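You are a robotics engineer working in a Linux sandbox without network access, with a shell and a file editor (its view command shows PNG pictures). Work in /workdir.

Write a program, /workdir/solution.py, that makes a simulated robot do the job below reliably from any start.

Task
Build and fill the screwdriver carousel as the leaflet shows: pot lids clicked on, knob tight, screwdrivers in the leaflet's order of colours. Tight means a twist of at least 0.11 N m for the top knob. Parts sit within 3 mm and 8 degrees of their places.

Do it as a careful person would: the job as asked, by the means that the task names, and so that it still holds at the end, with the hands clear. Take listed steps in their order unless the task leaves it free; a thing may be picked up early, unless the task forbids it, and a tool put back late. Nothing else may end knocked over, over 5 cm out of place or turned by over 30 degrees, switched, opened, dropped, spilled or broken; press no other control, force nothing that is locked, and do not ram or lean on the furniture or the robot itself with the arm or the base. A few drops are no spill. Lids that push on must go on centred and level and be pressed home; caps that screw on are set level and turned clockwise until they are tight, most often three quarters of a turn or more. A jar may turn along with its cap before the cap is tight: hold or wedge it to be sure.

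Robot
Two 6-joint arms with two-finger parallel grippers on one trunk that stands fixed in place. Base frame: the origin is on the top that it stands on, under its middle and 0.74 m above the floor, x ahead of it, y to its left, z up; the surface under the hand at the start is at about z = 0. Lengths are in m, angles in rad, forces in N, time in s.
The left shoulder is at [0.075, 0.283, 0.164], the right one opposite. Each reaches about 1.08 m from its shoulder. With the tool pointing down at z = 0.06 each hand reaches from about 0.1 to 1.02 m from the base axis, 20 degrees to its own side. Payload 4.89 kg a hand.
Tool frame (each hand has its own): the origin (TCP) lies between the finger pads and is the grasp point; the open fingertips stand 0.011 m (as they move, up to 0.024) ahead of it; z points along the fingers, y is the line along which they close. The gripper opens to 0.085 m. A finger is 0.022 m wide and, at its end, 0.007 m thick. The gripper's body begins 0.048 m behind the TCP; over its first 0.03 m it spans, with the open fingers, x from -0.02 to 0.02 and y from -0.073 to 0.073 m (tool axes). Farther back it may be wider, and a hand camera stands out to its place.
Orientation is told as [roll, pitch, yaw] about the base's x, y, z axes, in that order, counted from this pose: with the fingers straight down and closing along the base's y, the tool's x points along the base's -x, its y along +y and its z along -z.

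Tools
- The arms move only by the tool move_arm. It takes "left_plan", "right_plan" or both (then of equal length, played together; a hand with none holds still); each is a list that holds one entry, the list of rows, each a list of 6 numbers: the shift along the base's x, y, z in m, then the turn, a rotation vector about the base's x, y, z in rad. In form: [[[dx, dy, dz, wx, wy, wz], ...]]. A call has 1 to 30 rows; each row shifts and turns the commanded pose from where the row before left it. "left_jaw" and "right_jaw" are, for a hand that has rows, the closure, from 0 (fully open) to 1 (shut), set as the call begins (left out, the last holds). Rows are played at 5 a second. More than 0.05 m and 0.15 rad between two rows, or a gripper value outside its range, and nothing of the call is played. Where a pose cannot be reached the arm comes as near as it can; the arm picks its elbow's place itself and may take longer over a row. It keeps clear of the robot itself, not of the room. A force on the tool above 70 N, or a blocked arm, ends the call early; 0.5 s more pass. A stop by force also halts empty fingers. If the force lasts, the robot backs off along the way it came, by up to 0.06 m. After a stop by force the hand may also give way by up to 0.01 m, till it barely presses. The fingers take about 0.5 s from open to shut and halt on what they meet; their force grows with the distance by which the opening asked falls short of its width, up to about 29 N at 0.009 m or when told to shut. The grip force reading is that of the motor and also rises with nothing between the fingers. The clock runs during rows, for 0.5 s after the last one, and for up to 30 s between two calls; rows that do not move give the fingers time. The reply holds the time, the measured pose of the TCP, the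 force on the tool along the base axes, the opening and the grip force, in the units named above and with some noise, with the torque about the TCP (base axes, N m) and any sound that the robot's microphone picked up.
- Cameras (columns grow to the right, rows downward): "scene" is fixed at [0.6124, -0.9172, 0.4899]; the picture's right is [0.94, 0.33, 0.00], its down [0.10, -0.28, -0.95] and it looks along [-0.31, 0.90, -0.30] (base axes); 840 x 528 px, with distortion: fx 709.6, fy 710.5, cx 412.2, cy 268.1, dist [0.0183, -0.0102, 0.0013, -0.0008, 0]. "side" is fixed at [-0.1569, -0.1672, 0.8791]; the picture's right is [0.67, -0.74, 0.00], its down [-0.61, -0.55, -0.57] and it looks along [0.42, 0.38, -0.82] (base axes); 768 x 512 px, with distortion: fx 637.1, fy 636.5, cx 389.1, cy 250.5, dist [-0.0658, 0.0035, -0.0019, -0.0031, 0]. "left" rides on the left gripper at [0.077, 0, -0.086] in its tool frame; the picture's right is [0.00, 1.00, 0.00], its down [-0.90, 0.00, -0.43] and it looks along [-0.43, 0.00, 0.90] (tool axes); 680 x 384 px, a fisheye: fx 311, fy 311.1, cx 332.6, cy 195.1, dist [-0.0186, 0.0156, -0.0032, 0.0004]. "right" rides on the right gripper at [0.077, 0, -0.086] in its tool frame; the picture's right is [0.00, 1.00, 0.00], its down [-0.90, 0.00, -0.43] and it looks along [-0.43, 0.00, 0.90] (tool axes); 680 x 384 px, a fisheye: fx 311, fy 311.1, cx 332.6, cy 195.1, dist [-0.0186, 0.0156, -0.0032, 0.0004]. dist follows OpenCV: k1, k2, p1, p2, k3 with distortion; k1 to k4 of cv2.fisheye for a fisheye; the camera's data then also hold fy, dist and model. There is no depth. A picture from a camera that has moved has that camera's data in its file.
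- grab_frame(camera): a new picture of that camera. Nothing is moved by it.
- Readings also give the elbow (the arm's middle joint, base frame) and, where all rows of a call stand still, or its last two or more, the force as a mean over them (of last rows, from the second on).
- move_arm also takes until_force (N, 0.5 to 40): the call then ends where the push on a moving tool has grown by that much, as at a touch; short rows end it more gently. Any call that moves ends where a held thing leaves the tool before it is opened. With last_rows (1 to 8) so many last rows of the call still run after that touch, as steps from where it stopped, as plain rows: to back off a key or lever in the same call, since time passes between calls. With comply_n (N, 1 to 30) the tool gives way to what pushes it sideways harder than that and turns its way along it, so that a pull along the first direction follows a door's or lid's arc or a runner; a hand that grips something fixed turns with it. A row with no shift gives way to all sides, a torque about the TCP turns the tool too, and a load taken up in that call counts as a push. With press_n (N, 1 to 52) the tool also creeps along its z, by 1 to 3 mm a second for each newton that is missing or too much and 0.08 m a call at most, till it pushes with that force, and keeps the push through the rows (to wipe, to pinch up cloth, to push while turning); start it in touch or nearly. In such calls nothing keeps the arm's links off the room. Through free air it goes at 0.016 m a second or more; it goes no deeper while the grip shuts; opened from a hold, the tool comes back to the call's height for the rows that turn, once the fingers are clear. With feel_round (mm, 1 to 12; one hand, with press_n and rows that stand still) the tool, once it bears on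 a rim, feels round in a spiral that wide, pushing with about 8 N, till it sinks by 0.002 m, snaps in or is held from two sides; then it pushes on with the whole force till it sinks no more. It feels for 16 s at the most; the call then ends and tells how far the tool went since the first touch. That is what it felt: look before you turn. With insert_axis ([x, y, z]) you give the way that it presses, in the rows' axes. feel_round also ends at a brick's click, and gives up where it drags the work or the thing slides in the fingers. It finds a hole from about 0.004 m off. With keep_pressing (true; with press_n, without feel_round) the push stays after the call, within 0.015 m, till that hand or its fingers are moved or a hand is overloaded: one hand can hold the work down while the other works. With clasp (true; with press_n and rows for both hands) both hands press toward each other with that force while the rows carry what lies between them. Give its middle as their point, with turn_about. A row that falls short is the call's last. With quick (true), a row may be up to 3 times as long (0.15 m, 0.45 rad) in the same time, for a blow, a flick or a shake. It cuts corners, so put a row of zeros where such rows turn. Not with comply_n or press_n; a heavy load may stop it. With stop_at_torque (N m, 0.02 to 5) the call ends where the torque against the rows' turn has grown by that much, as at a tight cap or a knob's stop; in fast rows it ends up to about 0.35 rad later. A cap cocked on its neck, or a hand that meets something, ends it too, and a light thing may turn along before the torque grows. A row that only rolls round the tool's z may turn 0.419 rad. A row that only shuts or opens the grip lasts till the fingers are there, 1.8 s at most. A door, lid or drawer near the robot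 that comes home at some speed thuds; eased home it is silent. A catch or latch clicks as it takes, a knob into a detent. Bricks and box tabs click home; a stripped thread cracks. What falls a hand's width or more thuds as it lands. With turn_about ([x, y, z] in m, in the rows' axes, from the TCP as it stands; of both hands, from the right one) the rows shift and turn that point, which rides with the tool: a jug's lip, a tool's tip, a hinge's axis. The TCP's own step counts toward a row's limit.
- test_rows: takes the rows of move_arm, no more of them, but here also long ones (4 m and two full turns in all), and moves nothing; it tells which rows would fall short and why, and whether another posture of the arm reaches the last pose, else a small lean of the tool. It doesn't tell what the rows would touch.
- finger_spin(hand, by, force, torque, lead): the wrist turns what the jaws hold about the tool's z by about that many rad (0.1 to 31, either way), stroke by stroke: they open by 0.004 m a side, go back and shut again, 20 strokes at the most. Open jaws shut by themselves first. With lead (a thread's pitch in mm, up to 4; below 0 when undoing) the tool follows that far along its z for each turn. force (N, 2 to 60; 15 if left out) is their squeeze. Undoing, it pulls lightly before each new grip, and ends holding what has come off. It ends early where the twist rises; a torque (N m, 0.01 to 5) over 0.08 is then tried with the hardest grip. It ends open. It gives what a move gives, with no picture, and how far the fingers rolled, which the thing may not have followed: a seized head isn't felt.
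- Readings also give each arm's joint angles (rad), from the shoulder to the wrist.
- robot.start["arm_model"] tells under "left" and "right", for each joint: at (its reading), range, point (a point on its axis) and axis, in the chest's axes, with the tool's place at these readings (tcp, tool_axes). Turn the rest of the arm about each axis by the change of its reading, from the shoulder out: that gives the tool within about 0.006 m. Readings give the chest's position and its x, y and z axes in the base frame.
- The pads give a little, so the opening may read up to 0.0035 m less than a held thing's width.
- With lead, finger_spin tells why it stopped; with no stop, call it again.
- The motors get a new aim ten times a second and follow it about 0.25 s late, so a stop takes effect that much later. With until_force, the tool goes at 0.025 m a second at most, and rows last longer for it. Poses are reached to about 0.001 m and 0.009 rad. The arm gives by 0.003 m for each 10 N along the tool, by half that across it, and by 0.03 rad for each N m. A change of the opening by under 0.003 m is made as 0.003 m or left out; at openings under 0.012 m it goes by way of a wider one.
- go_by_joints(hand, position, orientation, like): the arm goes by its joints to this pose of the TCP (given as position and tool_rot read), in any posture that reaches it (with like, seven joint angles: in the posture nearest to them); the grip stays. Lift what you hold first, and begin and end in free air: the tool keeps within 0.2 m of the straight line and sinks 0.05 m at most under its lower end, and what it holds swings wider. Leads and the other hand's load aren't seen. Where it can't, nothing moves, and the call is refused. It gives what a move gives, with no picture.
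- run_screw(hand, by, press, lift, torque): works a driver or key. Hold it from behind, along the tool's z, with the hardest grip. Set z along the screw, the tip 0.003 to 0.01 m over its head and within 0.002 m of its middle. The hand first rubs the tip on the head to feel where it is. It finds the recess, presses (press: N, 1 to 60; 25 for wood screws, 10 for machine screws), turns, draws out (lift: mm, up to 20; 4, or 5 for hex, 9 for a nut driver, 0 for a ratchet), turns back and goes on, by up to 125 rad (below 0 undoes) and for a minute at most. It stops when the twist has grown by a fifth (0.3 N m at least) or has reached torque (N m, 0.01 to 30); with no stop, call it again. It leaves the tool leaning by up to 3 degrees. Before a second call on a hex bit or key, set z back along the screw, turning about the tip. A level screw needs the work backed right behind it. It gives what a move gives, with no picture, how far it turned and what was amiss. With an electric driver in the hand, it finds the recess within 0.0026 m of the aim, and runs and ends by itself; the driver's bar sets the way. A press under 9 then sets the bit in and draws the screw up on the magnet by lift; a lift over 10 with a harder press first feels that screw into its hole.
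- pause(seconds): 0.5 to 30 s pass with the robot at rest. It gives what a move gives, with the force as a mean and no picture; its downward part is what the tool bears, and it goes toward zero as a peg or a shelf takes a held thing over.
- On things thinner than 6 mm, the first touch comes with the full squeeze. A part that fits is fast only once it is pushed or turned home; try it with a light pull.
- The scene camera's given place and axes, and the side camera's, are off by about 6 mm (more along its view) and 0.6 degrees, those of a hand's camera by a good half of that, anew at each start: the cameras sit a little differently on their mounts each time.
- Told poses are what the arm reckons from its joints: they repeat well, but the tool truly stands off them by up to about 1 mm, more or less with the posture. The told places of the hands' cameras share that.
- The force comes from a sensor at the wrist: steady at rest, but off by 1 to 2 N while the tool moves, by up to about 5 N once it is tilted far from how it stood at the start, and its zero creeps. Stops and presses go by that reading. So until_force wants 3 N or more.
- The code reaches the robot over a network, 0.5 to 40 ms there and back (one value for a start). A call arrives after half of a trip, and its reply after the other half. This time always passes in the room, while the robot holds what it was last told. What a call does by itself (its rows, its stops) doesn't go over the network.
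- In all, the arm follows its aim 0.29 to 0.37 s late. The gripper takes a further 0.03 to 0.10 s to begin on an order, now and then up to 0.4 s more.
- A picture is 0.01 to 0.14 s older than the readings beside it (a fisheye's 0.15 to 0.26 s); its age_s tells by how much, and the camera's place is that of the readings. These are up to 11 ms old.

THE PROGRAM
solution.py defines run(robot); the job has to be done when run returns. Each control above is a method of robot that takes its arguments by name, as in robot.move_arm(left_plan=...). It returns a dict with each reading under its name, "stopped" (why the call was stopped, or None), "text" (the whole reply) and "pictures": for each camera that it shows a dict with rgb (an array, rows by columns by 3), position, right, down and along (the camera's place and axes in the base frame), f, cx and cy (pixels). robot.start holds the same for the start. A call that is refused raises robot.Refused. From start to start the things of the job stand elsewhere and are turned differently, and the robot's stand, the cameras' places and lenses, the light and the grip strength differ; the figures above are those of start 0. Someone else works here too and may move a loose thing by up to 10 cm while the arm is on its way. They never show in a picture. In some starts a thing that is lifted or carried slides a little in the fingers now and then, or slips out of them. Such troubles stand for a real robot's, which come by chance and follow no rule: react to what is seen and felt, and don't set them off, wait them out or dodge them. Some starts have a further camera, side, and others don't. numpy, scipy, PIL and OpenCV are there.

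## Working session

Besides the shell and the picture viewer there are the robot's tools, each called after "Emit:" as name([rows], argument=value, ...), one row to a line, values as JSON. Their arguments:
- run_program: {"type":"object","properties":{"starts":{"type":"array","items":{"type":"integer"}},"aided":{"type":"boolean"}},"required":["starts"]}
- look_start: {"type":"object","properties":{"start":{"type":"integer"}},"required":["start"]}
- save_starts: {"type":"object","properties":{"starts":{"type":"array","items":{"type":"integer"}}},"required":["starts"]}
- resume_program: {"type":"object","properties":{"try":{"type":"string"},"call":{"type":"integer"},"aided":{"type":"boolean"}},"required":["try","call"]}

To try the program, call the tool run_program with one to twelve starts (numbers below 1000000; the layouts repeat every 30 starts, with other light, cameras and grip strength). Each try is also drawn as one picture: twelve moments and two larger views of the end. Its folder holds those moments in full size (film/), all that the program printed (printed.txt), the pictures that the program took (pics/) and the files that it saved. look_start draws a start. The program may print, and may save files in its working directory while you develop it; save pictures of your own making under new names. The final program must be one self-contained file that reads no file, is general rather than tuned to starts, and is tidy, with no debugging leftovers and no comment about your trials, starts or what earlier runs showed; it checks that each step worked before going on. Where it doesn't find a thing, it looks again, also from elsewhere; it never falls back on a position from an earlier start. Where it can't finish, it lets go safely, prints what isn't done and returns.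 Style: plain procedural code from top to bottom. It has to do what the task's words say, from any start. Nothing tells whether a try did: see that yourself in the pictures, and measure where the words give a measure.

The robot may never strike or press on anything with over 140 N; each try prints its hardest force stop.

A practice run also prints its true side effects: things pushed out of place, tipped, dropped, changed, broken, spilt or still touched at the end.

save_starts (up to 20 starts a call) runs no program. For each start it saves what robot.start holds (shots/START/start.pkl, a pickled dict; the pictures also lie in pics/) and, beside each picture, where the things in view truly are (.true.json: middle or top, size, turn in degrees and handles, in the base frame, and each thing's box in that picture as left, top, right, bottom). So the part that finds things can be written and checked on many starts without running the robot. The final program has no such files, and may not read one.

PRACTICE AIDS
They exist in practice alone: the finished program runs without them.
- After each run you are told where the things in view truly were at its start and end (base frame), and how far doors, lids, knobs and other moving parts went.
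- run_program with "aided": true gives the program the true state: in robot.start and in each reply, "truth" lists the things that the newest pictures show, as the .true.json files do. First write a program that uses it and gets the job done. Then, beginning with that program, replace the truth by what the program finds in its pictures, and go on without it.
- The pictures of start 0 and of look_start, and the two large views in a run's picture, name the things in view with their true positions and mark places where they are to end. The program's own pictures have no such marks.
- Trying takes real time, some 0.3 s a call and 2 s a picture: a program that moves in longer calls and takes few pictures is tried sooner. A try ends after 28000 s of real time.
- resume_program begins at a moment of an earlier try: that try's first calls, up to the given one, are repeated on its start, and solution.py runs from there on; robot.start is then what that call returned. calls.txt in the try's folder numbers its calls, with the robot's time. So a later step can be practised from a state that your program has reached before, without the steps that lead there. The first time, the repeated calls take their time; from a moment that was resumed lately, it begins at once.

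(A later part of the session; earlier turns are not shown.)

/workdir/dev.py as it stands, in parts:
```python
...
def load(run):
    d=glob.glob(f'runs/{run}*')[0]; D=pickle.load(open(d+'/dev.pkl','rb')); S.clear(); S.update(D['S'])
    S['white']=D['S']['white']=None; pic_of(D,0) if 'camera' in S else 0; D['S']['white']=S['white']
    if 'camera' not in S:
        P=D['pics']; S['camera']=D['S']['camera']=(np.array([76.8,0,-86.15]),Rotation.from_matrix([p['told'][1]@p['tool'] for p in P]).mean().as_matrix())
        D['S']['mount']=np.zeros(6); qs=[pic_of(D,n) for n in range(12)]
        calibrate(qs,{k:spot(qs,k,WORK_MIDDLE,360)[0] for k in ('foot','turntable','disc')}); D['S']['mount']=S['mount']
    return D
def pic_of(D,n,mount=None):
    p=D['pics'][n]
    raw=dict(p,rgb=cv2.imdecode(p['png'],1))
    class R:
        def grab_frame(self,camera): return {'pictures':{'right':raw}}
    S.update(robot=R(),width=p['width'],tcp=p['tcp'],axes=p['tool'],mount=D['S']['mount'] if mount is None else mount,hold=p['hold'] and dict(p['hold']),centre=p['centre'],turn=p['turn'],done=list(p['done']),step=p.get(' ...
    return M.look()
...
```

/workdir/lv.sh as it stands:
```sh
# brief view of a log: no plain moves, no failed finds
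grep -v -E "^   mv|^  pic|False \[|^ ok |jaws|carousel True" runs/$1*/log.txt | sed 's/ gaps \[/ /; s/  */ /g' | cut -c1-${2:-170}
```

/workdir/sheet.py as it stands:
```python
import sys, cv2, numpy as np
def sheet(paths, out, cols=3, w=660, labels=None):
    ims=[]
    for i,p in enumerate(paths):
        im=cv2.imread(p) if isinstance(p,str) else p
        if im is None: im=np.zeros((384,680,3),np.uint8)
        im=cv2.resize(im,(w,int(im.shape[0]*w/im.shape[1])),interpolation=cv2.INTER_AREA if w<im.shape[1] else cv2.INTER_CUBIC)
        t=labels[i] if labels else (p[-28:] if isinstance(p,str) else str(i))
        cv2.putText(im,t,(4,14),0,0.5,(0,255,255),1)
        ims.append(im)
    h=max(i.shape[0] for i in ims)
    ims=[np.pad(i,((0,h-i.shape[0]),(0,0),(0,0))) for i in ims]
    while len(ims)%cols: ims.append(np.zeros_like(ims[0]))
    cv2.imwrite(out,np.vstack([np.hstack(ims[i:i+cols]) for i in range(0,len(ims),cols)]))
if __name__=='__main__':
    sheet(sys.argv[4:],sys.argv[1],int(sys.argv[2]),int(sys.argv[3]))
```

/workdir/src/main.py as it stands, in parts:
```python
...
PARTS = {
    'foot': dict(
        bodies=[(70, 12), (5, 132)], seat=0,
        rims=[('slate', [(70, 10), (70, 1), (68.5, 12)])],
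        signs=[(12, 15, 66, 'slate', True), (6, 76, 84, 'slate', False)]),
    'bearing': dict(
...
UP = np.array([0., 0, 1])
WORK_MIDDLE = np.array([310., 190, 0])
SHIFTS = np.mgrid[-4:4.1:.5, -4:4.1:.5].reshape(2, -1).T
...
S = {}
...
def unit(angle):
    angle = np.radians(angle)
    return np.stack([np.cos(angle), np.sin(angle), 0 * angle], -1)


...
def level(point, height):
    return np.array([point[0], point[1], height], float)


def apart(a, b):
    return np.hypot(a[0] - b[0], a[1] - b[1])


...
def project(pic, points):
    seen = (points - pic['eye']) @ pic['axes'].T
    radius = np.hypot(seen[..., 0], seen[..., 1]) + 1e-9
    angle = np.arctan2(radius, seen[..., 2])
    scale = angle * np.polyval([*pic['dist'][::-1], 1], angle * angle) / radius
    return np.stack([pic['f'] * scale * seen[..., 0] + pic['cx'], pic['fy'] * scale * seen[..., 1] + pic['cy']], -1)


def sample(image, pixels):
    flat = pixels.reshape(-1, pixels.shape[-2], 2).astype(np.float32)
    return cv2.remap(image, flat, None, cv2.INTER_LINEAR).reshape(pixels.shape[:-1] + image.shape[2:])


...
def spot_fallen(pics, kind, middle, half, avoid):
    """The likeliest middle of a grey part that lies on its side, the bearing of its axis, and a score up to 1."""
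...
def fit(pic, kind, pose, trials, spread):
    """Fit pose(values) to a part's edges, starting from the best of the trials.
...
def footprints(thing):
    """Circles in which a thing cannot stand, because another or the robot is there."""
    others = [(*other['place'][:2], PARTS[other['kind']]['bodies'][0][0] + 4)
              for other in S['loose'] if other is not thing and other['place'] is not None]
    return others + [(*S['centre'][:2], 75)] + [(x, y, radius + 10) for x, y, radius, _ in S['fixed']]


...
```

```bash
cd /workdir; sort -k2 -n mon.txt | tail -1; for s in 11 20; do echo "=== $s"; sh lv.sh 021_start$s 150 | sed -n '/== STEP bearing/,$p' | grep -v -E "^ (hold|touch|measure (foot|turnt))" | head -75; done
```

```text
18:19:16 1704 2279 11 1701 338
=== 11
== STEP bearing t 58.6 call 33
 plan [272.5 452.5 0. ] h130/28 cost 986 (-13, [261, 392, 31, 44]), (-9, [261, 392, 8, 114])] vague 63 leaf 163 spare 36
 plan [272.5 452.5 0. ] h100/10 cost 172 (2, [260, 352, 8, 114]), (4, [216, 397, 31, 44])] vague 75 leaf 205 spare 5
 measure bearing [272.5 452.5 0. ] -> [-0.7 -0.1 0. ] share 0.80 ERR [-0.2 -0.6] z0 0 tilt 0 yaw -159.0
 plan [370. 210. 0.] h55/10 cost 4 (19, [265, 120, 5, 132]), (37, [258, 264, 31, 44])] vague 166 leaf 125 spare 195
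 plan [370. 210. 0.] h60/28 cost 11 (19, [265, 120, 5, 132]), (38, [258, 264, 31, 44])] vague 88 leaf 124 spare 278
 measure bearing [368.5 210. 0. ] -> [ 1.3 -0.3 0. ] share 0.71 ERR [-0.2 -0.3] z0 0 tilt 0 yaw 157.0
 plan [264.8 119.9 12. ] h55/28 cost 98 (3, [265, 120, 5, 132]), (4, [265, 120, 70, 12])] vague 62 leaf 223 spare 391
== STEP turntable t 160.7 call 76
 plan [438. 18. 0.] h35/28 cost 11 (49, [331, -28, 14, 19]), (82, [264, 120, 70, 12])] vague 34 leaf 76 spare 391
 plan [438. 18. 0.] h35/28 cost 11 (49, [331, -28, 14, 19]), (82, [264, 120, 70, 12])] vague 34 leaf 76 spare 391
 plan [264.5 119.8 21. ] h55/28 cost 11 (13, [264, 120, 5, 132]), (14, [264, 120, 17, 21])] vague 73 leaf 234 spare 388
== STEP column call 97
 plan [559. -99.5 0. ] h0/30 cost 113 (111, [331, -28, 14, 19]), (194, [264, 119, 68, 29])] vague 18 leaf -10 spare 365
 measure column [559. -99.5 0. ] -> [0.2 0.4 0. ] share 0.51 ERR [-0.8 -0.1] z0 0 tilt 0 yaw 104.0
 GOT HELD [-0.1 0.6 0.1] tilt 1
 plan [402.7 179.1 0. ] h50/30 cost 12 (28, [457, 151, 15, 9]), (34, [460, 208, 14, 24])] vague 95 leaf 113 spare 295
 GOT2 HELD [-0. 0.6 -0.6] tilt 2
!! DROP column [402.7 179.1 0. ]
 plan [402.7 179.1 0. ] h50/0 cost 0 (25, [457, 151, 15, 9]), (34, [460, 208, 14, 24])] vague 202 leaf 110 spare 156
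 measure column [402.7 179.1 0. ] -> None share 0.19 
 find column False None 0.04 3
 fallen [416.2 192.6 11. ] 48 0.80 ERR [-0.8 -0.4] z0 -4 tilt 90 yaw 140.0
!! pick RuntimeError it was not at its place
 fallen [416.2 192.6 11. ] 52 0.85 ERR [-0.8 -0.4] z0 -4 tilt 90 yaw 140.0
 plan [416.2 192.6 11. ] h52/-34 cost 6201 (-5, [460, 208, 14, 24]), (18, [457, 151, 15, 9])] vague 232 leaf 62 spare -30
 plan [416.2 192.6 11. ] h52/15 cost 6 (12, [460, 208, 14, 24]), (13, [457, 151, 15, 9])] vague 137 leaf 88 spare 210
 plan [416.2 192.6 11. ] h-38/0 cost 109 (0, [460, 208, 14, 24]), (33, [442, 322, 58, 8])] vague 188 leaf 83 spare 139
!! pick RuntimeError it lay awkwardly
 fallen [371.5 210. 11. ] 20 0.82 ERR [ 0.5 -1. ] z0 -4 tilt 90 yaw 112.0
 plan [371.5 210. 11. ] h20/-34 cost 15 (23, [460, 208, 14, 24]), (32, [442, 322, 58, 8])] vague 253 leaf 68 spare 13
 GOT HELD [ 23.5 0.1 -14.7] tilt 90
 plan [325.4 203.9 0. ] h110/56 cost 29 (8, [264, 119, 68, 29]), (15, [264, 119, 5, 132])] vague 23 leaf 132 spare 344
 GOT2 HELD [ 0.8 0.3 -0.6] tilt 0
!! DROP column [325.4 203.9 0. ]
 plan [325.4 203.9 0. ] h70/0 cost 0 (13, [264, 119, 5, 132]), (19, [258, 264, 8, 114])] vague 194 leaf 175 spare 167
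 measure column [325.4 203.9 0. ] -> None share 0.00 
 find column False None 0.06 3
 fallen [382.4 244.4 11. ] 56 0.79 ERR [0.4 0.4] z0 -4 tilt 90 yaw -32.0
!! pick RuntimeError it was not at its place
 fallen [382.4 242.9 11. ] 56 0.84 ERR [ 0.4 -1.1] z0 -4 tilt 90 yaw -32.0
 plan [382.4 242.9 11. ] h56/-34 cost 15348 (17, [442, 322, 58, 8]), (37, [460, 208, 14, 24])] vague 188 leaf 92 spare -57
 plan [382.4 242.9 11. ] h56/15 cost 6 (30, [442, 322, 58, 8]), (36, [264, 119, 5, 132])] vague 165 leaf 117 spare 183
 plan [382.4 242.9 11. ] h146/30 cost 130 (-1, [442, 322, 58, 8]), (36, [442, 322, 14, 20])] vague 161 leaf 57 spare 126
!! pick RuntimeError it lay awkwardly
 fallen [370. 210. 11.] 28 0.84 ERR [0. 0.] z0 -4 tilt 90 yaw -64.0
 plan [370. 210. 11.] h28/-34 cost 14 (22, [460, 208, 14, 24]), (32, [442, 322, 58, 8])] vague 248 leaf 74 spare 1
 GOT HELD [ 25. 0.2 -15.4] tilt 90
 plan [413.7 199.3 0. ] h65/56 cost 23 (13, [264, 119, 68, 29]), (16, [460, 208, 14, 24])] vague -18 leaf 103 spare 364
 GOT2 HELD [ 1.3 0.3 -0.3] tilt 1
!! DROP column [413.7 199.3 0. ]
 plan [413.7 199.3 0. ] h50/0 cost 0 (13, [460, 208, 14, 24]), (28, [457, 151, 15, 9])] vague 213 leaf 101 spare 135
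 measure column [413.7 199.3 0. ] -> None share 0.20 
 find column False None 0.03 3
 fallen [427.2 212.8 11. ] 72 0.81 ERR [0.2 0.8] z0 -4 tilt 90 yaw -20.0
!! pick RuntimeError it was not at its place
 fallen [427.2 211.3 11. ] 68 0.81 ERR [ 0.2 -0.7] z0 -4 tilt 90 yaw -20.0
 plan [427.2 211.3 11. ] h68/-34 cost 12636 (-12, [460, 208, 14, 24]), (23, [442, 322, 58, 8])] vague 200 leaf 60 spare -49
 plan [427.2 211.3 11. ] h68/15 cost 463 (-11, [460, 208, 14, 24]), (27, [457, 151, 15, 9])] vague 143 leaf 77 spare 190
 plan [427.2 211.3 11. ] h-22/0 cost 2 (11, [442, 322, 58, 8]), (18, [460, 208, 14, 24])] vague 199 leaf 81 spare 119
!! pick RuntimeError it lay awkwardly
 fallen [368.5 210. 11. ] 100 0.88 ERR [-0.5 0. ] z0 -4 tilt 90 yaw 9.0
 plan [368.5 210. 11. ] h100/-34 cost 15 (19, [258, 264, 31, 44]), (24, [258, 264, 8, 114])] vague 194 leaf 131 spare 8
 GOT HELD [ 23.7 -0.1 -15.4] tilt 90
 plan [411. 191.4 0. ] h65/56 cost 23 (16, [264, 119, 68, 29]), (20, [264, 119, 70, 12])] vague -18 leaf 106 spare 373
 GOT2 HELD [ 0.9 0.7 -0.8] tilt 0
== STEP pot call 296
 plan [106. 92.5 0. ] h145/10 cost 6 (11, [0, 0, 66, 110]), (12, [0, 0, 30, 900])] vague 41 leaf 342 spare 339
 measure pot [106. 92.5 0. ] -> [0. 0.3 0. ] share 0.79 ERR [ 0. -0.2] z0 0 tilt 0 yaw 156.0
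 GOT HELD [ 0.5 -0. 0.5] tilt 0
 plan [392.2 121.3 0. ] h45/10 cost 4 (29, [264, 119, 68, 29]), (33, [264, 119, 70, 12])] vague 137 leaf 112 spare 256
 GOT2 HELD [ 0.1 0.5 -0.4] tilt 0
!! DROP pot [392.2 121.3 0. ]
 plan [392.2 121.3 0. ] h45/0 cost 0 (31, [264, 119, 68, 29]), (31, [264, 119, 70, 12])] vague 160 leaf 110 spare 209
 find lid True [478. 149.5 0. ] 0.97 1
=== 20
== STEP bearing t 55.0 call 33
 plan [194.5 425.5 0. ] h145/28 cost 527 (-5, [217, 358, 31, 44]), (-3, [262, 359, 8, 114])] vague 85 leaf 211 spare 56
 plan [194.5 425.5 0. ] h155/0 cost 98 (3, [60, 420, 78, 240]), (4, [217, 358, 31, 44])] vague 67 leaf 276 spare 2
!! pick RuntimeError the arm fell short
 plan [194.5 425.5 0. ] h145/28 cost 527 (-5, [217, 358, 31, 44]), (-3, [262, 359, 8, 114])] vague 85 leaf 211 spare 56
 plan [194.5 425.5 0. ] h-45/0 cost 138 (-1, [60, 420, 78, 240]), (15, [217, 358, 31, 44])] vague 76 leaf 277 spare 2
!! pick RuntimeError the arm fell short
 plan [194.5 425.5 0. ] h145/28 cost 527 (-5, [217, 358, 31, 44]), (-3, [262, 359, 8, 114])] vague 85 leaf 211 spare 56
 plan [194.5 425.5 0. ] h155/10 cost 139 (-1, [217, 358, 31, 44]), (6, [262, 359, 8, 114])] vague 72 leaf 254 spare 14
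 measure bearing [193. 428.5 0. ] -> [ 0.5 -0.8 0. ] share 0.68 ERR [-0.5 -0.3] z0 0 tilt 0 yaw -57.0
 plan [140. 130. 0.] h95/10 cost 5 (13, [0, 0, 30, 900]), (36, [280, 115, 70, 12])] vague 136 leaf 321 spare 329
 plan [140. 130. 0.] h80/28 cost 12 (15, [0, 0, 30, 900]), (29, [0, 0, 66, 110])] vague 81 leaf 322 spare 416
 measure bearing [140. 128.5 0. ] -> [-0.1 1.3 0. ] share 0.72 ERR [-0.1 -0.2] z0 0 tilt 0 yaw -116.0
 plan [279.8 114.7 12. ] h55/28 cost 96 (3, [280, 115, 5, 132]), (4, [280, 115, 70, 12])] vague 86 leaf 210 spare 392
== STEP turntable t 185.0 call 84
 plan [442. 58. 0.] h40/28 cost 11 (42, [340, -16, 14, 24]), (53, [452, -56, 14, 19])] vague 62 leaf 71 spare 361
 plan [442. 58. 0.] h40/28 cost 11 (42, [340, -16, 14, 24]), (53, [452, -56, 14, 19])] vague 62 leaf 71 spare 361
 plan [279.6 114.3 21. ] h55/28 cost 11 (12, [280, 114, 5, 132]), (14, [280, 114, 17, 21])] vague 104 leaf 221 spare 389
== STEP column call 120
 plan [515.5 160. 0. ] h40/0 cost 0 (47, [433, 180, 15, 9]), (57, [446, 282, 58, 8])] vague 194 leaf 14 spare 112
 measure column [515.5 160. 0. ] -> [ 0.1 -0.4 0. ] share 0.66 ERR [-0.4 -0.4] z0 0 tilt 0 yaw 159.0
 GOT HELD [0.6 0. 0.4] tilt 0
 plan [379.4 109.5 0. ] h35/0 cost 0 (10, [279, 114, 68, 29]), (17, [279, 114, 70, 12])] vague 161 leaf 133 spare 224
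 GOT2 HELD [ 1.1 -0. -0. ] tilt 0
!! DROP column [379.4 109.5 0. ]
 plan [379.4 109.5 0. ] h30/0 cost 0 (11, [279, 114, 68, 29]), (18, [279, 114, 70, 12])] vague 159 leaf 135 spare 222
 measure column [379.4 109.5 0. ] -> None share 0.00 
 find column False None 0.10 3
 fallen [395.9 78. 11. ] 24 0.75 ERR [-1.1 -2. ] z0 -4 tilt 90 yaw -66.0
!! pick RuntimeError it was not at its place
 fallen [395.9 78. 11. ] 24 0.81 ERR [-1.1 -2. ] z0 -4 tilt 90 yaw -66.0
 plan [395.9 78. 11. ] h24/-34 cost 14 (39, [279, 114, 70, 12]), (41, [433, 180, 15, 9])] vague 142 leaf 54 spare 90
 GOT HELD [ 25.7 -0. -15.4] tilt 90
 plan [385.9 119.4 0. ] h90/56 cost 24 (10, [279, 114, 68, 29]), (14, [340, -16, 14, 24])] vague 5 leaf 112 spare 421
 GOT2 HELD [1.5 0.2 1.2] tilt 180
!! DROP column [385.9 119.4 0. ]
 plan [385.9 119.4 0. ] h45/0 cost 0 (15, [279, 114, 68, 29]), (20, [279, 114, 70, 12])] vague 167 leaf 126 spare 211
 measure column [385.9 119.4 0. ] -> None share 0.10 
 find column False None 0.11 3
 fallen [387.4 147.9 11. ] 92 0.81 ERR [ 1.4 -0.1] z0 -4 tilt 90 yaw 0.0
!! pick RuntimeError it was not at its place
 fallen [385.9 146.4 11. ] 92 0.85 ERR [-0.1 -1.6] z0 -4 tilt 90 yaw 0.0
 plan [385.9 146.4 11. ] h92/-34 cost 21 (8, [433, 180, 15, 9]), (16, [279, 114, 70, 12])] vague 242 leaf 113 spare 47
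 GOT HELD [ 25.7 0.3 -14.9] tilt 90
 plan [390.2 56.3 0. ] h50/56 cost 23 (14, [274, -23, 15, 9]), (23, [279, 114, 68, 29])] vague -20 leaf 127 spare 500
 GOT2 HELD [1.7 0.5 1.4] tilt 180
!! DROP column [390.2 56.3 0. ]
 plan [390.2 56.3 0. ] h40/0 cost 0 (28, [279, 114, 68, 29]), (31, [279, 114, 70, 12])] vague 112 leaf 123 spare 257
 measure column [390.2 56.3 0. ] -> None share 0.08 
 find column False None 0.06 3
 fallen [394.7 98.3 11. ] 40 0.75 ERR [ 0.7 -0.7] z0 -4 tilt 90 yaw 131.0
!! pick RuntimeError it was not at its place
 fallen [394.7 96.8 11. ] 44 0.77 ERR [ 0.7 -2.2] z0 -4 tilt 90 yaw 131.0
 plan [394.7 96.8 11. ] h44/-34 cost 14 (30, [279, 114, 70, 12]), (31, [279, 114, 68, 29])] vague 175 leaf 79 spare 60
 GOT HELD [ 24.9 0.4 -15.2] tilt 90
 plan [456.4 63.5 0. ] h55/56 cost 23 (19, [340, -16, 14, 24]), (46, [452, -56, 14, 19])] vague -18 leaf 68 spare 455
 GOT2 HELD [1.3 0.8 1.1] tilt 179
== STEP pot call 248
 plan [340. -15.5 0. ] h40/0 cost 0 (30, [274, -23, 15, 9]), (35, [279, 114, 68, 29])] vague 38 leaf 156 spare 337
 measure pot [338.5 -17. 0. ] -> [1.9 1. 0. ] share 0.79 
 GOT 
 plan [160.9 172.7 0. ] h65/0 cost 0 (22, [216, 231, 8, 114]), (28, [216, 231, 31, 44])] vague 156 leaf 310 spare 240
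 GOT2 
!! DROP pot [160.9 172.7 0. ]
 plan [160.9 172.7 0. ] h65/0 cost 0 (22, [216, 231, 8, 114]), (28, [216, 231, 31, 44])] vague 155 leaf 308 spare 241
 measure pot [160.9 172.7 0. ] -> None share 0.00 
 find pot False None 0.02 3
 fallen [177.4 258.2 14. ] 0 0.78 
!! pick RuntimeError it was not at its place
 fallen [178.9 256.7 14. ] 0 0.83 
 plan [178.9 256.7 14. ] h0/-34 cost 5152 (-20, [218, 274, 31, 44]), (-20, [216, 231, 31, 44])] vague 227 leaf 204 spare 120
 plan [178.9 256.7 14. ] h0/15 cost 452 (-7, [216, 231, 31, 44]), (-3, [218, 274, 31, 44])] vague 118 leaf 309 spare 175
 plan [178.9 256.7 14. ] h90/0 cost 1694 (-18, [218, 274, 31, 44]), (-13, [216, 231, 31, 44])] vague 178 leaf 291 spare 162
!! pick RuntimeError it lay awkwardly
 fallen [128.5 141.5 14. ] 0 0.81 
```

```bash
cd /workdir && f() { sh lv.sh 021_start$1 130 | sed -n "/== STEP $2/,\$p" | grep -v -E "^ (hold|touch|measure (foot|turnt))" | sed -E 's/\(.*\]\)\]//; s/ vague.*//' ; }; for s in 11 20; do echo "=== $s"; f $s pot | tail -n +6 | grep -v "^ plan" | head -32; done; for s in 23; do echo "=== $s"; f $s column | grep -v "^ plan"| head -70; done
```

```text
=== 11
 GOT2 HELD [ 0.1 0.5 -0.4] tilt 0
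!! DROP pot [392.2 121.3 0. ]
 find lid True [478. 149.5 0. ] 0.97 1
!! pick RuntimeError something was moved
 measure pot [392.2 121.3 0. ] -> None share 0.00 
 find pot False None 0.08 3
 fallen [329.2 215.8 14. ] 60 0.79 ERR [0.2 0.8] z0 -1 tilt 90 yaw -30.0
!! pick RuntimeError it was not at its place
 fallen [329.2 214.3 14. ] 60 0.88 ERR [ 0.2 -0.7] z0 -1 tilt 90 yaw -30.0
!! pick RuntimeError it lay awkwardly
 fallen [407. 82.5 14. ] 168 0.82 ERR [-2. -0.5] z0 -5 tilt 90 yaw -105.0
 GOT HELD [ 12.8 0.1 -20.1] tilt 90
 GOT2 HELD [0.8 0.1 1.4] tilt 0
!! DROP pot [414.6 134.8 0. ]
 measure pot [414.6 134.8 0. ] -> None share 0.00 
 find pot False None 0.03 3
 fallen [360.6 58.3 14. ] 0 0.67 ERR [ 0.6 -1.7] z0 0 tilt 180 yaw -76.0
!! pick RuntimeError it was not at its place
 fallen [360.6 59.8 14. ] 0 0.77 ERR [ 0.6 -0.2] z0 0 tilt 180 yaw -76.0
!! pick RuntimeError it lay awkwardly
 fallen [410. 90. 14.] 0 0.78 
 GOT HELD [ 12.3 -0.2 -13.8] tilt 180
 GOT2 HELD [ 1.7 0.1 -7.1] tilt 90
END [bearing, turntable] t 929.1 real 739
=== 20
 GOT2 
!! DROP pot [160.9 172.7 0. ]
 measure pot [160.9 172.7 0. ] -> None share 0.00 
 find pot False None 0.02 3
 fallen [177.4 258.2 14. ] 0 0.78 
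!! pick RuntimeError it was not at its place
 fallen [178.9 256.7 14. ] 0 0.83 
!! pick RuntimeError it lay awkwardly
 fallen [128.5 141.5 14. ] 0 0.81 
!! pick RuntimeError the arm fell short
 fallen [128.5 141.5 14. ] 0 0.82 
!! pick RuntimeError the arm fell short
 fallen [128.5 141.5 14. ] 0 0.82 
!! pick RuntimeError the arm fell short
 fallen [128.5 141.5 14. ] 0 0.81 
!! pick RuntimeError the arm fell short
 fallen [128.5 141.5 14. ] 0 0.82 
!! pick RuntimeError the arm fell short
!! GAVE UP
END [bearing, turntable] t 708.7 real 544
=== 23
== STEP column call 84
 measure column [565. -99.5 0. ] -> [-0. -0.5 0. ] share 0.68 ERR [-0. 1.] z0 0 tilt 0 yaw 92.0
 GOT HELD [ 0.2 -1.2 0.1] tilt 0
 GOT2 HELD [ 0.1 -0.1 0.3] tilt 1
!! DROP column [451.5 242.7 0. ]
 measure column [451.5 242.7 0. ] -> None share 0.00 
 find column False None 0.07 3
 fallen [396. 230.7 11. ] 176 0.75 ERR [ 0. -0.3] z0 -4 tilt 90 yaw 84.0
!! pick RuntimeError it was not at its place
 fallen [397.5 232.2 11. ] 176 0.67 ERR [1.5 1.2] z0 -4 tilt 90 yaw 84.0
!! pick RuntimeError it lay awkwardly
 fallen [411.5 260. 11. ] 100 0.76 ERR [1.5 1. ] z0 -4 tilt 90 yaw -169.0
 GOT HELD [ 24.7 -0.2 -15.7] tilt 90
 GOT2 HELD [ 0.3 -0.3 -2.8] tilt 5
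!! DROP column [399.5 216.2 0. ]
 find pot True [397. 136. 0.] 0.92 1
!! pick RuntimeError something was moved
 measure column [399.5 216.2 0. ] -> None share 0.00 
 find column False None 0.04 3
 fallen [453.5 181.7 11. ] 136 0.78 ERR [ 2.5 -1.3] z0 -4 tilt 90 yaw 45.0
!! pick RuntimeError it was not at its place
 fallen [452. 184.7 11. ] 136 0.82 ERR [1. 1.7] z0 -4 tilt 90 yaw 45.0
 * [] stopped in row 8 (right hand): the held thing left the tool; the commanded pose is now the measured one
!! pick RuntimeError stopped in row 8 (right hand): the held thing left the tool; the commanded pose is now the measured one
 fallen [482. 214.7 11. ] 4 0.36 ERR [-19. -1.3] z0 -4 tilt 90 yaw -82.0
 find column False None 0.17 3
 fallen [503. 216.2 11. ] 8 0.84 ERR [2. 0.2] z0 -4 tilt 90 yaw -82.0
!! pick RuntimeError it was not at its place
 fallen [501.5 216.2 11. ] 8 0.82 ERR [0.5 0.2] z0 -4 tilt 90 yaw -82.0
!! pick RuntimeError it lay awkwardly
 fallen [410. 260. 11.] 176 0.70 ERR [1. 0.] z0 -4 tilt 90 yaw -97.0
 GOT HELD [ 23.6 -0.2 -15.1] tilt 90
 GOT2 HELD [ 0. 0.2 -2.4] tilt 1
!! DROP column [397.1 303.1 0. ]
 measure column [397.1 303.1 0. ] -> None share 0.00 
 find column False None 0.08 3
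 fallen [341.6 319.6 11. ] 132 0.57 ERR [1.6 0.6] z0 -4 tilt 90 yaw -136.0
 find column False None 0.13 8
 fallen [343. 317.5 11. ] 136 0.66 ERR [ 3. -1.5] z0 -4 tilt 90 yaw -136.0
!! pick RuntimeError it was not at its place
 fallen [341.5 319. 11. ] 140 0.48 ERR [1.5 0. ] z0 -4 tilt 90 yaw -136.0
 find column False None 0.05 3
 fallen [343. 319. 11.] 136 0.59 ERR [3. 0.] z0 -4 tilt 90 yaw -136.0
 find column False None 0.12 8
 fallen [344.5 317.5 11. ] 132 0.58 ERR [ 4.5 -1.5] z0 -4 tilt 90 yaw -136.0
 find column False None 0.16 8
 fallen [344.5 317.5 11. ] 132 0.59 ERR [ 4.5 -1.5] z0 -4 tilt 90 yaw -136.0
 find column False None 0.17 8
 fallen [343. 320.5 11. ] 132 0.58 ERR [3. 1.5] z0 -4 tilt 90 yaw -136.0
!! search LookupError it was not found
!! pick LookupError it was not found
!! LOST it was not found
== STEP pot call 349
 measure pot [397. 136. 0.] -> [-0. 1.3 0. ] share 0.94 ERR [-0. 0.3] z0 0 tilt 0 yaw 52.0
 GOT HELD [-0.7 -0.3 -0. ] tilt 0
 GOT2 HELD [-0.4 -0.6 0.4] tilt 0
!! DROP pot [386.9 131.7 0. ]
 find pot True [338.9 50.7 0. ] 0.88 1
!! pick RuntimeError something was moved
 measure pot [337.4 50.7 0. ] -> [1.2 0.5 0. ] share 0.94 ERR [0.5 0.2] z0 0 tilt 0 yaw -172.0
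 GOT HELD [-0.8 -0.1 -0.2] tilt 0
 GOT2 HELD [-0.5 -0.1 -0.7] tilt 0
!! DROP pot [341.1 124.5 0. ]
 measure pot [341.1 124.5 0. ] -> None share 0.00 
 find pot False None 0.00 3
 fallen [398.1 195. 14. ] 0 0.72 ERR [-0.9 1. ] z0 0 tilt 180 yaw 92.0
!! pick RuntimeError it was not at its place
 fallen [399.6 195. 14. ] 0 0.82 ERR [0.6 1. ] z0 0 tilt 180 yaw 92.0
!! pick RuntimeError the grip missed
 fallen [399.6 195. 14. ] 0 0.82 ERR [0.6 1. ] z0 0 tilt 180 yaw 92.0
```

```bash
cd /workdir && f() { sh lv.sh 021_start$1 130 | sed -n "/== STEP $2/,\$p" | grep -v -E "^ (hold|touch|measure (foot|turnt))" | sed -E 's/\(.*\]\)\]//; s/ vague.*//' ; }; for s in 14 5; do echo "=== $s"; f $s column | grep -v -E "^ plan|not at its|find (column|pot) False|share 0.[0-2]| GOT H"| head -60; done
```

```text
=== 14
== STEP column call 86
 measure column [536.5 -27.5 0. ] -> [0.8 0.7 0. ] share 0.55 ERR [-0.7 0.2] z0 0 tilt 0 yaw 168.0
 GOT2 HELD [-0.2 0.1 0.4] tilt 0
!! DROP column [365. 141.1 0. ]
 fallen [353. 157.6 11. ] 16 0.49 ERR [ 2. -2.4] z0 -3 tilt 49 yaw -101.0
 fallen [ 550. -140. 11.] 84 0.55 ERR [ 199. -300.] z0 -3 tilt 49 yaw -101.0
 fallen [485.5 -57.5 11. ] 0 0.55 ERR [ 134.5 -217.5] z0 -3 tilt 49 yaw -101.0
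 fallen [554.5 35.5 11. ] 92 0.58 ERR [ 203.5 -124.5] z0 -3 tilt 49 yaw -101.0
!! search LookupError it was not found
!! pick LookupError it was not found
!! LOST it was not found
== STEP pot call 172
 measure pot [121. 113.5 0. ] -> [-0.8 0.6 0. ] share 0.74 ERR [-0.8 0.1] z0 0 tilt 0 yaw 169.0
 GOT2 HELD [-0.7 -0.3 0.1] tilt 0
!! DROP pot [382.4 175.5 0. ]
 find pot True [416.9 220.5 0. ] 0.91 1
!! pick RuntimeError something was moved
 find pot True [404.9 165. 0. ] 0.85 3
 measure pot [404.9 165. 0. ] -> [0.1 0.3 0. ] share 0.95 ERR [-0.1 0.3] z0 0 tilt 0 yaw 90.0
 GOT2 HELD [-0.6 -0.3 0.1] tilt 0
!! DROP pot [389.6 180.1 0. ]
 fallen [461.6 268.6 14. ] 132 0.69 ERR [0.6 1.6] z0 0 tilt 180 yaw 179.0
 fallen [460.1 267.1 14. ] 0 0.82 ERR [-0.9 0.1] z0 0 tilt 180 yaw 179.0
 GOT2 HELD [ 2.1 -0.5 -3.4] tilt 90
END [bearing, turntable] t 489.1 real 401
=== 5
== STEP column call 73
 measure column [457. -3.5 0. ] -> [-0.2 0.2 0. ] share 0.72 ERR [-0.2 -0.3] z0 0 tilt 0 yaw -106.0
 GOT2 HELD [ 0.7 -0.1 0. ] tilt 0
!! DROP column [408.7 106.5 0. ]
 fallen [437.2 73.5 11. ] 88 0.77 ERR [ 1.2 -1.5] z0 -4 tilt 90 yaw 177.0
 fallen [437.2 75. 11. ] 88 0.84 ERR [ 1.2 -0. ] z0 -4 tilt 90 yaw 177.0
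 GOT2 HELD [ 0. 0.4 -1.3] tilt 0
!! DROP column [375.1 146.3 0. ]
 fallen [355.6 164.3 11. ] 136 0.82 ERR [-0.4 1.3] z0 -4 tilt 90 yaw 47.0
 fallen [357.1 164.3 11. ] 136 0.78 ERR [1.1 1.3] z0 -4 tilt 90 yaw 47.0
!! pick RuntimeError it lay awkwardly
 fallen [418.5 150. 11. ] 76 0.85 ERR [0.5 0. ] z0 -4 tilt 90 yaw -13.0
 GOT2 HELD [ 0.4 0.1 -0.5] tilt 0
!! DROP column [434.5 107.4 0. ]
 fallen [436. 141.9 11. ] 92 0.81 ERR [0. 0.9] z0 -4 tilt 90 yaw 1.0
 fallen [437.5 140.4 11. ] 92 0.86 ERR [ 1.5 -0.6] z0 -4 tilt 90 yaw 1.0
 GOT2 HELD [ 0.8 0.2 -0.2] tilt 0
== STEP pot call 226
 measure pot [203.5 -32. 0. ] -> [1.9 1.5 0. ] share 0.73 ERR [-0.6 0.5] z0 0 tilt 0 yaw 151.0
 GOT2 HELD [ 0.6 0.1 -0. ] tilt 0
!! DROP pot [470.9 118.9 0. ]
 fallen [521.9 177.4 14. ] 0 0.69 
 fallen [521.9 177.4 14. ] 0 0.83 
!! pick RuntimeError it lay awkwardly
 fallen [430. 100. 14.] 0 0.81 ERR [0. 0.] z0 0 tilt 180 yaw 72.0
 GOT2 HELD [ 1.6 -0.4 -6. ] tilt 90
!! DROP pot [399.2 132.8 0. ]
 find pot True [405.2 63.8 0. ] 0.98 1
!! pick RuntimeError something was moved
 measure pot [405.2 63.8 0. ] -> [1.8 0.7 0. ] share 0.82 ERR [-0.1 0.4] z0 0 tilt 0 yaw -168.0
 GOT2 HELD [ 0. -0. -0.3] tilt 0
END [bearing, turntable] t 658.6 real 549
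```

```bash
cd /workdir && cat > t10.py <<'E'
from dev import *
ims=[];lab=[]
for run,c,k in (('021_start11',(329,215),5),('021_start11',(408,83),2),('021_start11',(360,60),3),('021_start20',(178,257),3),('021_start20',(128,141),2),('021_start23',(399,194),2),('021_start14',(351,160),3),('021_start23',(340,319),4)):
    D=load(run); got=0; c=level(c,13)
    for n,p in enumerate(D['pics']):
        if p['tcp'][2]<170 or p['hold'] or got>=k: continue
        col=c[0] in (351,340)
        if p['step']!=('column' if col else 'pot') or abs(p['tool'][2,2])>.97: continue
        if p['truth'] and not any(apart(np.array(t['centre'])*1e3,c)<5 and t.get('tilt',0)>30 for t in p['truth']): continue
        if run=='021_start20' and not any(t['kind']=='pot' and (t['place'] is None and c[0]==178 or t['place'] is not None and apart(t['place'],c)<5) for t in p['loose']): continue
        p=pic_of(D,n); q=project(p,c)
        if apart(p['eye'],c)>190 or sample(p['clear'],q[None])[0]<1: continue
        im=cv2.resize(cv2.getRectSubPix(p['rgb'][:,:,::-1].copy(),(72,72),tuple(map(float,q))),None,fx=3,fy=3,interpolation=cv2.INTER_CUBIC); ims.append(im); lab.append('%s %d %s'%(run[-2:],n,(p['eye']-c).round().astype(int))); got+=1
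sheet(ims,'v/a.png',6,216,lab)
E
python3 t10.py
```

```text
(no output)
```

View /workdir/v/a.png

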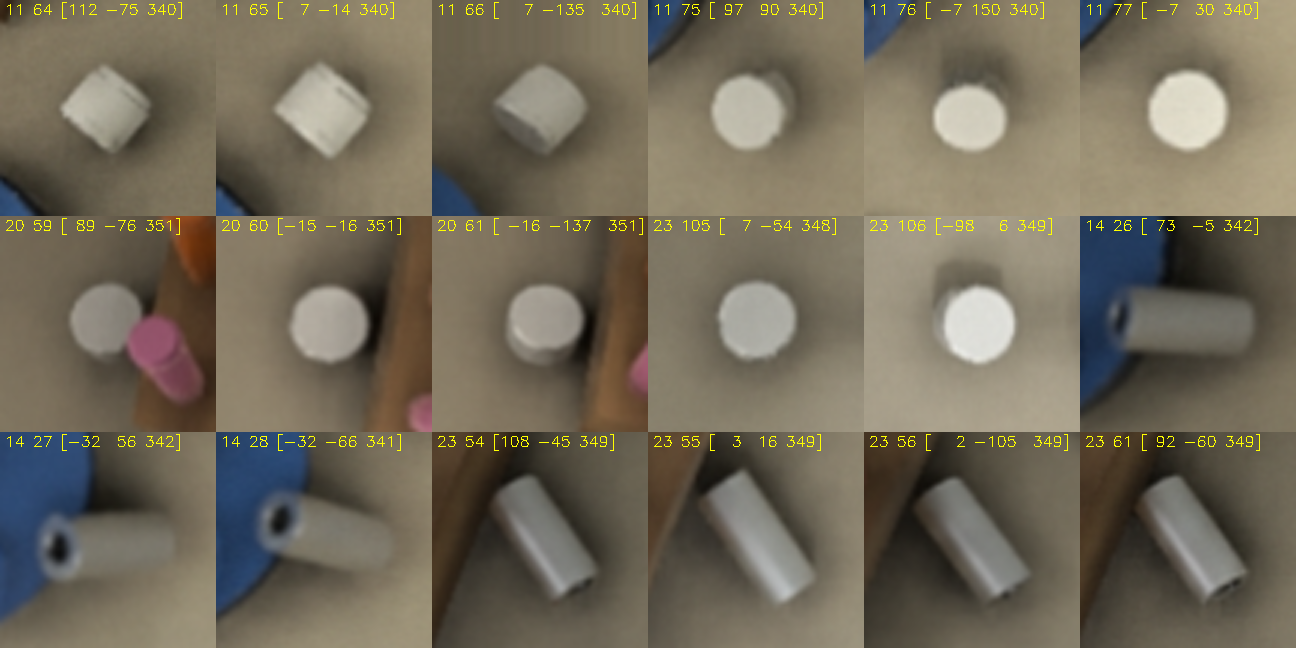

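```bash
cd /workdir && cat > t11.py <<'E'
from dev import *
PARTS['pot bottom']=dict(rims=[('pale',[(13.8,24)])])
lk=M.likeness
for run in ('021_start11','021_start20','021_start23','021_start14','021_start5'):
    D=load(run); P=D['pics']; print(run); o=[]; o2=[]; o3=[]
    for n,p in enumerate(P):
        if p['step'] not in('pot','column'): continue
        th=next(t for t in p['loose'] if t['kind']==p['step']); 
        tr=[t for t in p['truth'] if p['step'] in t['name']]
        if p['step']=='pot' and p['hold'] and p['hold']['tilt']>35 and abs(p['tool'][2,2]+np.cos(np.radians(p['hold']['tilt'])))<.02:
            q=pic_of(D,n); c=p['tcp']+p['tool']@p['hold']['offset']+24*UP; ring=unit(np.arange(0,360,15.))
            v=[np.median(sample(q['image'],project(q,c+r*ring)).mean(-1)) for r in (4,11.5,12.5)]
            o2.append('%d tilt %s in %.2f rim %.2f %.2f'%(n,min(tr,key=lambda t:apart(np.array(t['centre'])*1e3,c))['tilt'] if tr else '?',*v))
        if not p['hold'] and th['lies'] is not None and th['place'] is not None and abs(p['tcp'][2]-206)<12 and p['step']=='pot':
            q=pic_of(D,n); s=fit(q,'pot bottom',lambda v:(level(th['place'],0)+level(v,0),np.eye(3)),SHIFTS,[5,5])[1]
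            t=min(tr,key=lambda t:apart(np.array(t['centre'])*1e3,th['place'])) if tr else {}
            o.append('%s:%.2f'%(t.get('tilt'),s))
    print('  round',o); print('  mouth',o2)
for run,ns,c in (('021_start14',(26,27,28),(351,160)),('021_start23',(54,55,56),(340,319)),('021_start23',range(57,65),(340,319)),('021_start14',range(29,37),(351,160)),('021_start14',range(37,45),(351,160))):
    D=load(run); pics=[pic_of(D,n) for n in ns]; th=next(t for t in S['loose'] if t['kind']=='column')
    for paint in ('grey','pale'):
        M.likeness=lambda p,k,x:lk(p,paint,x)
        print(run,paint,*spot_fallen(pics,'column',level(c,0),10,[])[1:],'| false',*spot_fallen(pics,'column',WORK_MIDDLE,300,footprints(th)+[(*c,30)]))
E
python3 t11.py
```

```text
021_start11
  round []
  mouth ['72 tilt 0 in 0.94 rim 0.54 0.48', '83 tilt 90 in 0.97 rim 1.02 1.04']
021_start20
  round []
  mouth []
021_start23
  round []
  mouth []
021_start14
  round []
  mouth ['75 tilt 90 in 0.75 rim 0.84 0.89']
021_start5
  round []
  mouth ['65 tilt 90 in 0.65 rim 0.75 0.78']
021_start14 grey 16 0.4866448 | false [553.   32.5  11. ] 96 0.5653221
021_start14 pale 4 0.66260105 | false [553.   32.5  11. ] 96 0.5599365
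021_start23 grey 136 0.5546036 | false [554.5 329.5  11. ] 88 0.53531396
021_start23 pale 132 0.820263 | false [554.5 329.5  11. ] 88 0.5059188
021_start23 grey 132 0.6517427 | false [556.  329.5  11. ] 88 0.54055053
021_start23 pale 136 0.7972148 | false [556.  329.5  11. ] 88 0.5558504
021_start14 grey 4 0.43757123 | false [ 550.  -105.5   11. ] 92 0.5276673
021_start14 pale 4 0.57069814 | false [554.5  34.   11. ] 96 0.51734066
021_start14 grey 176 0.48141873 | false [485.5 -57.5  11. ] 0 0.54369235
021_start14 pale 0 0.5271341 | false [553. 406.  11.] 92 0.5518972
```

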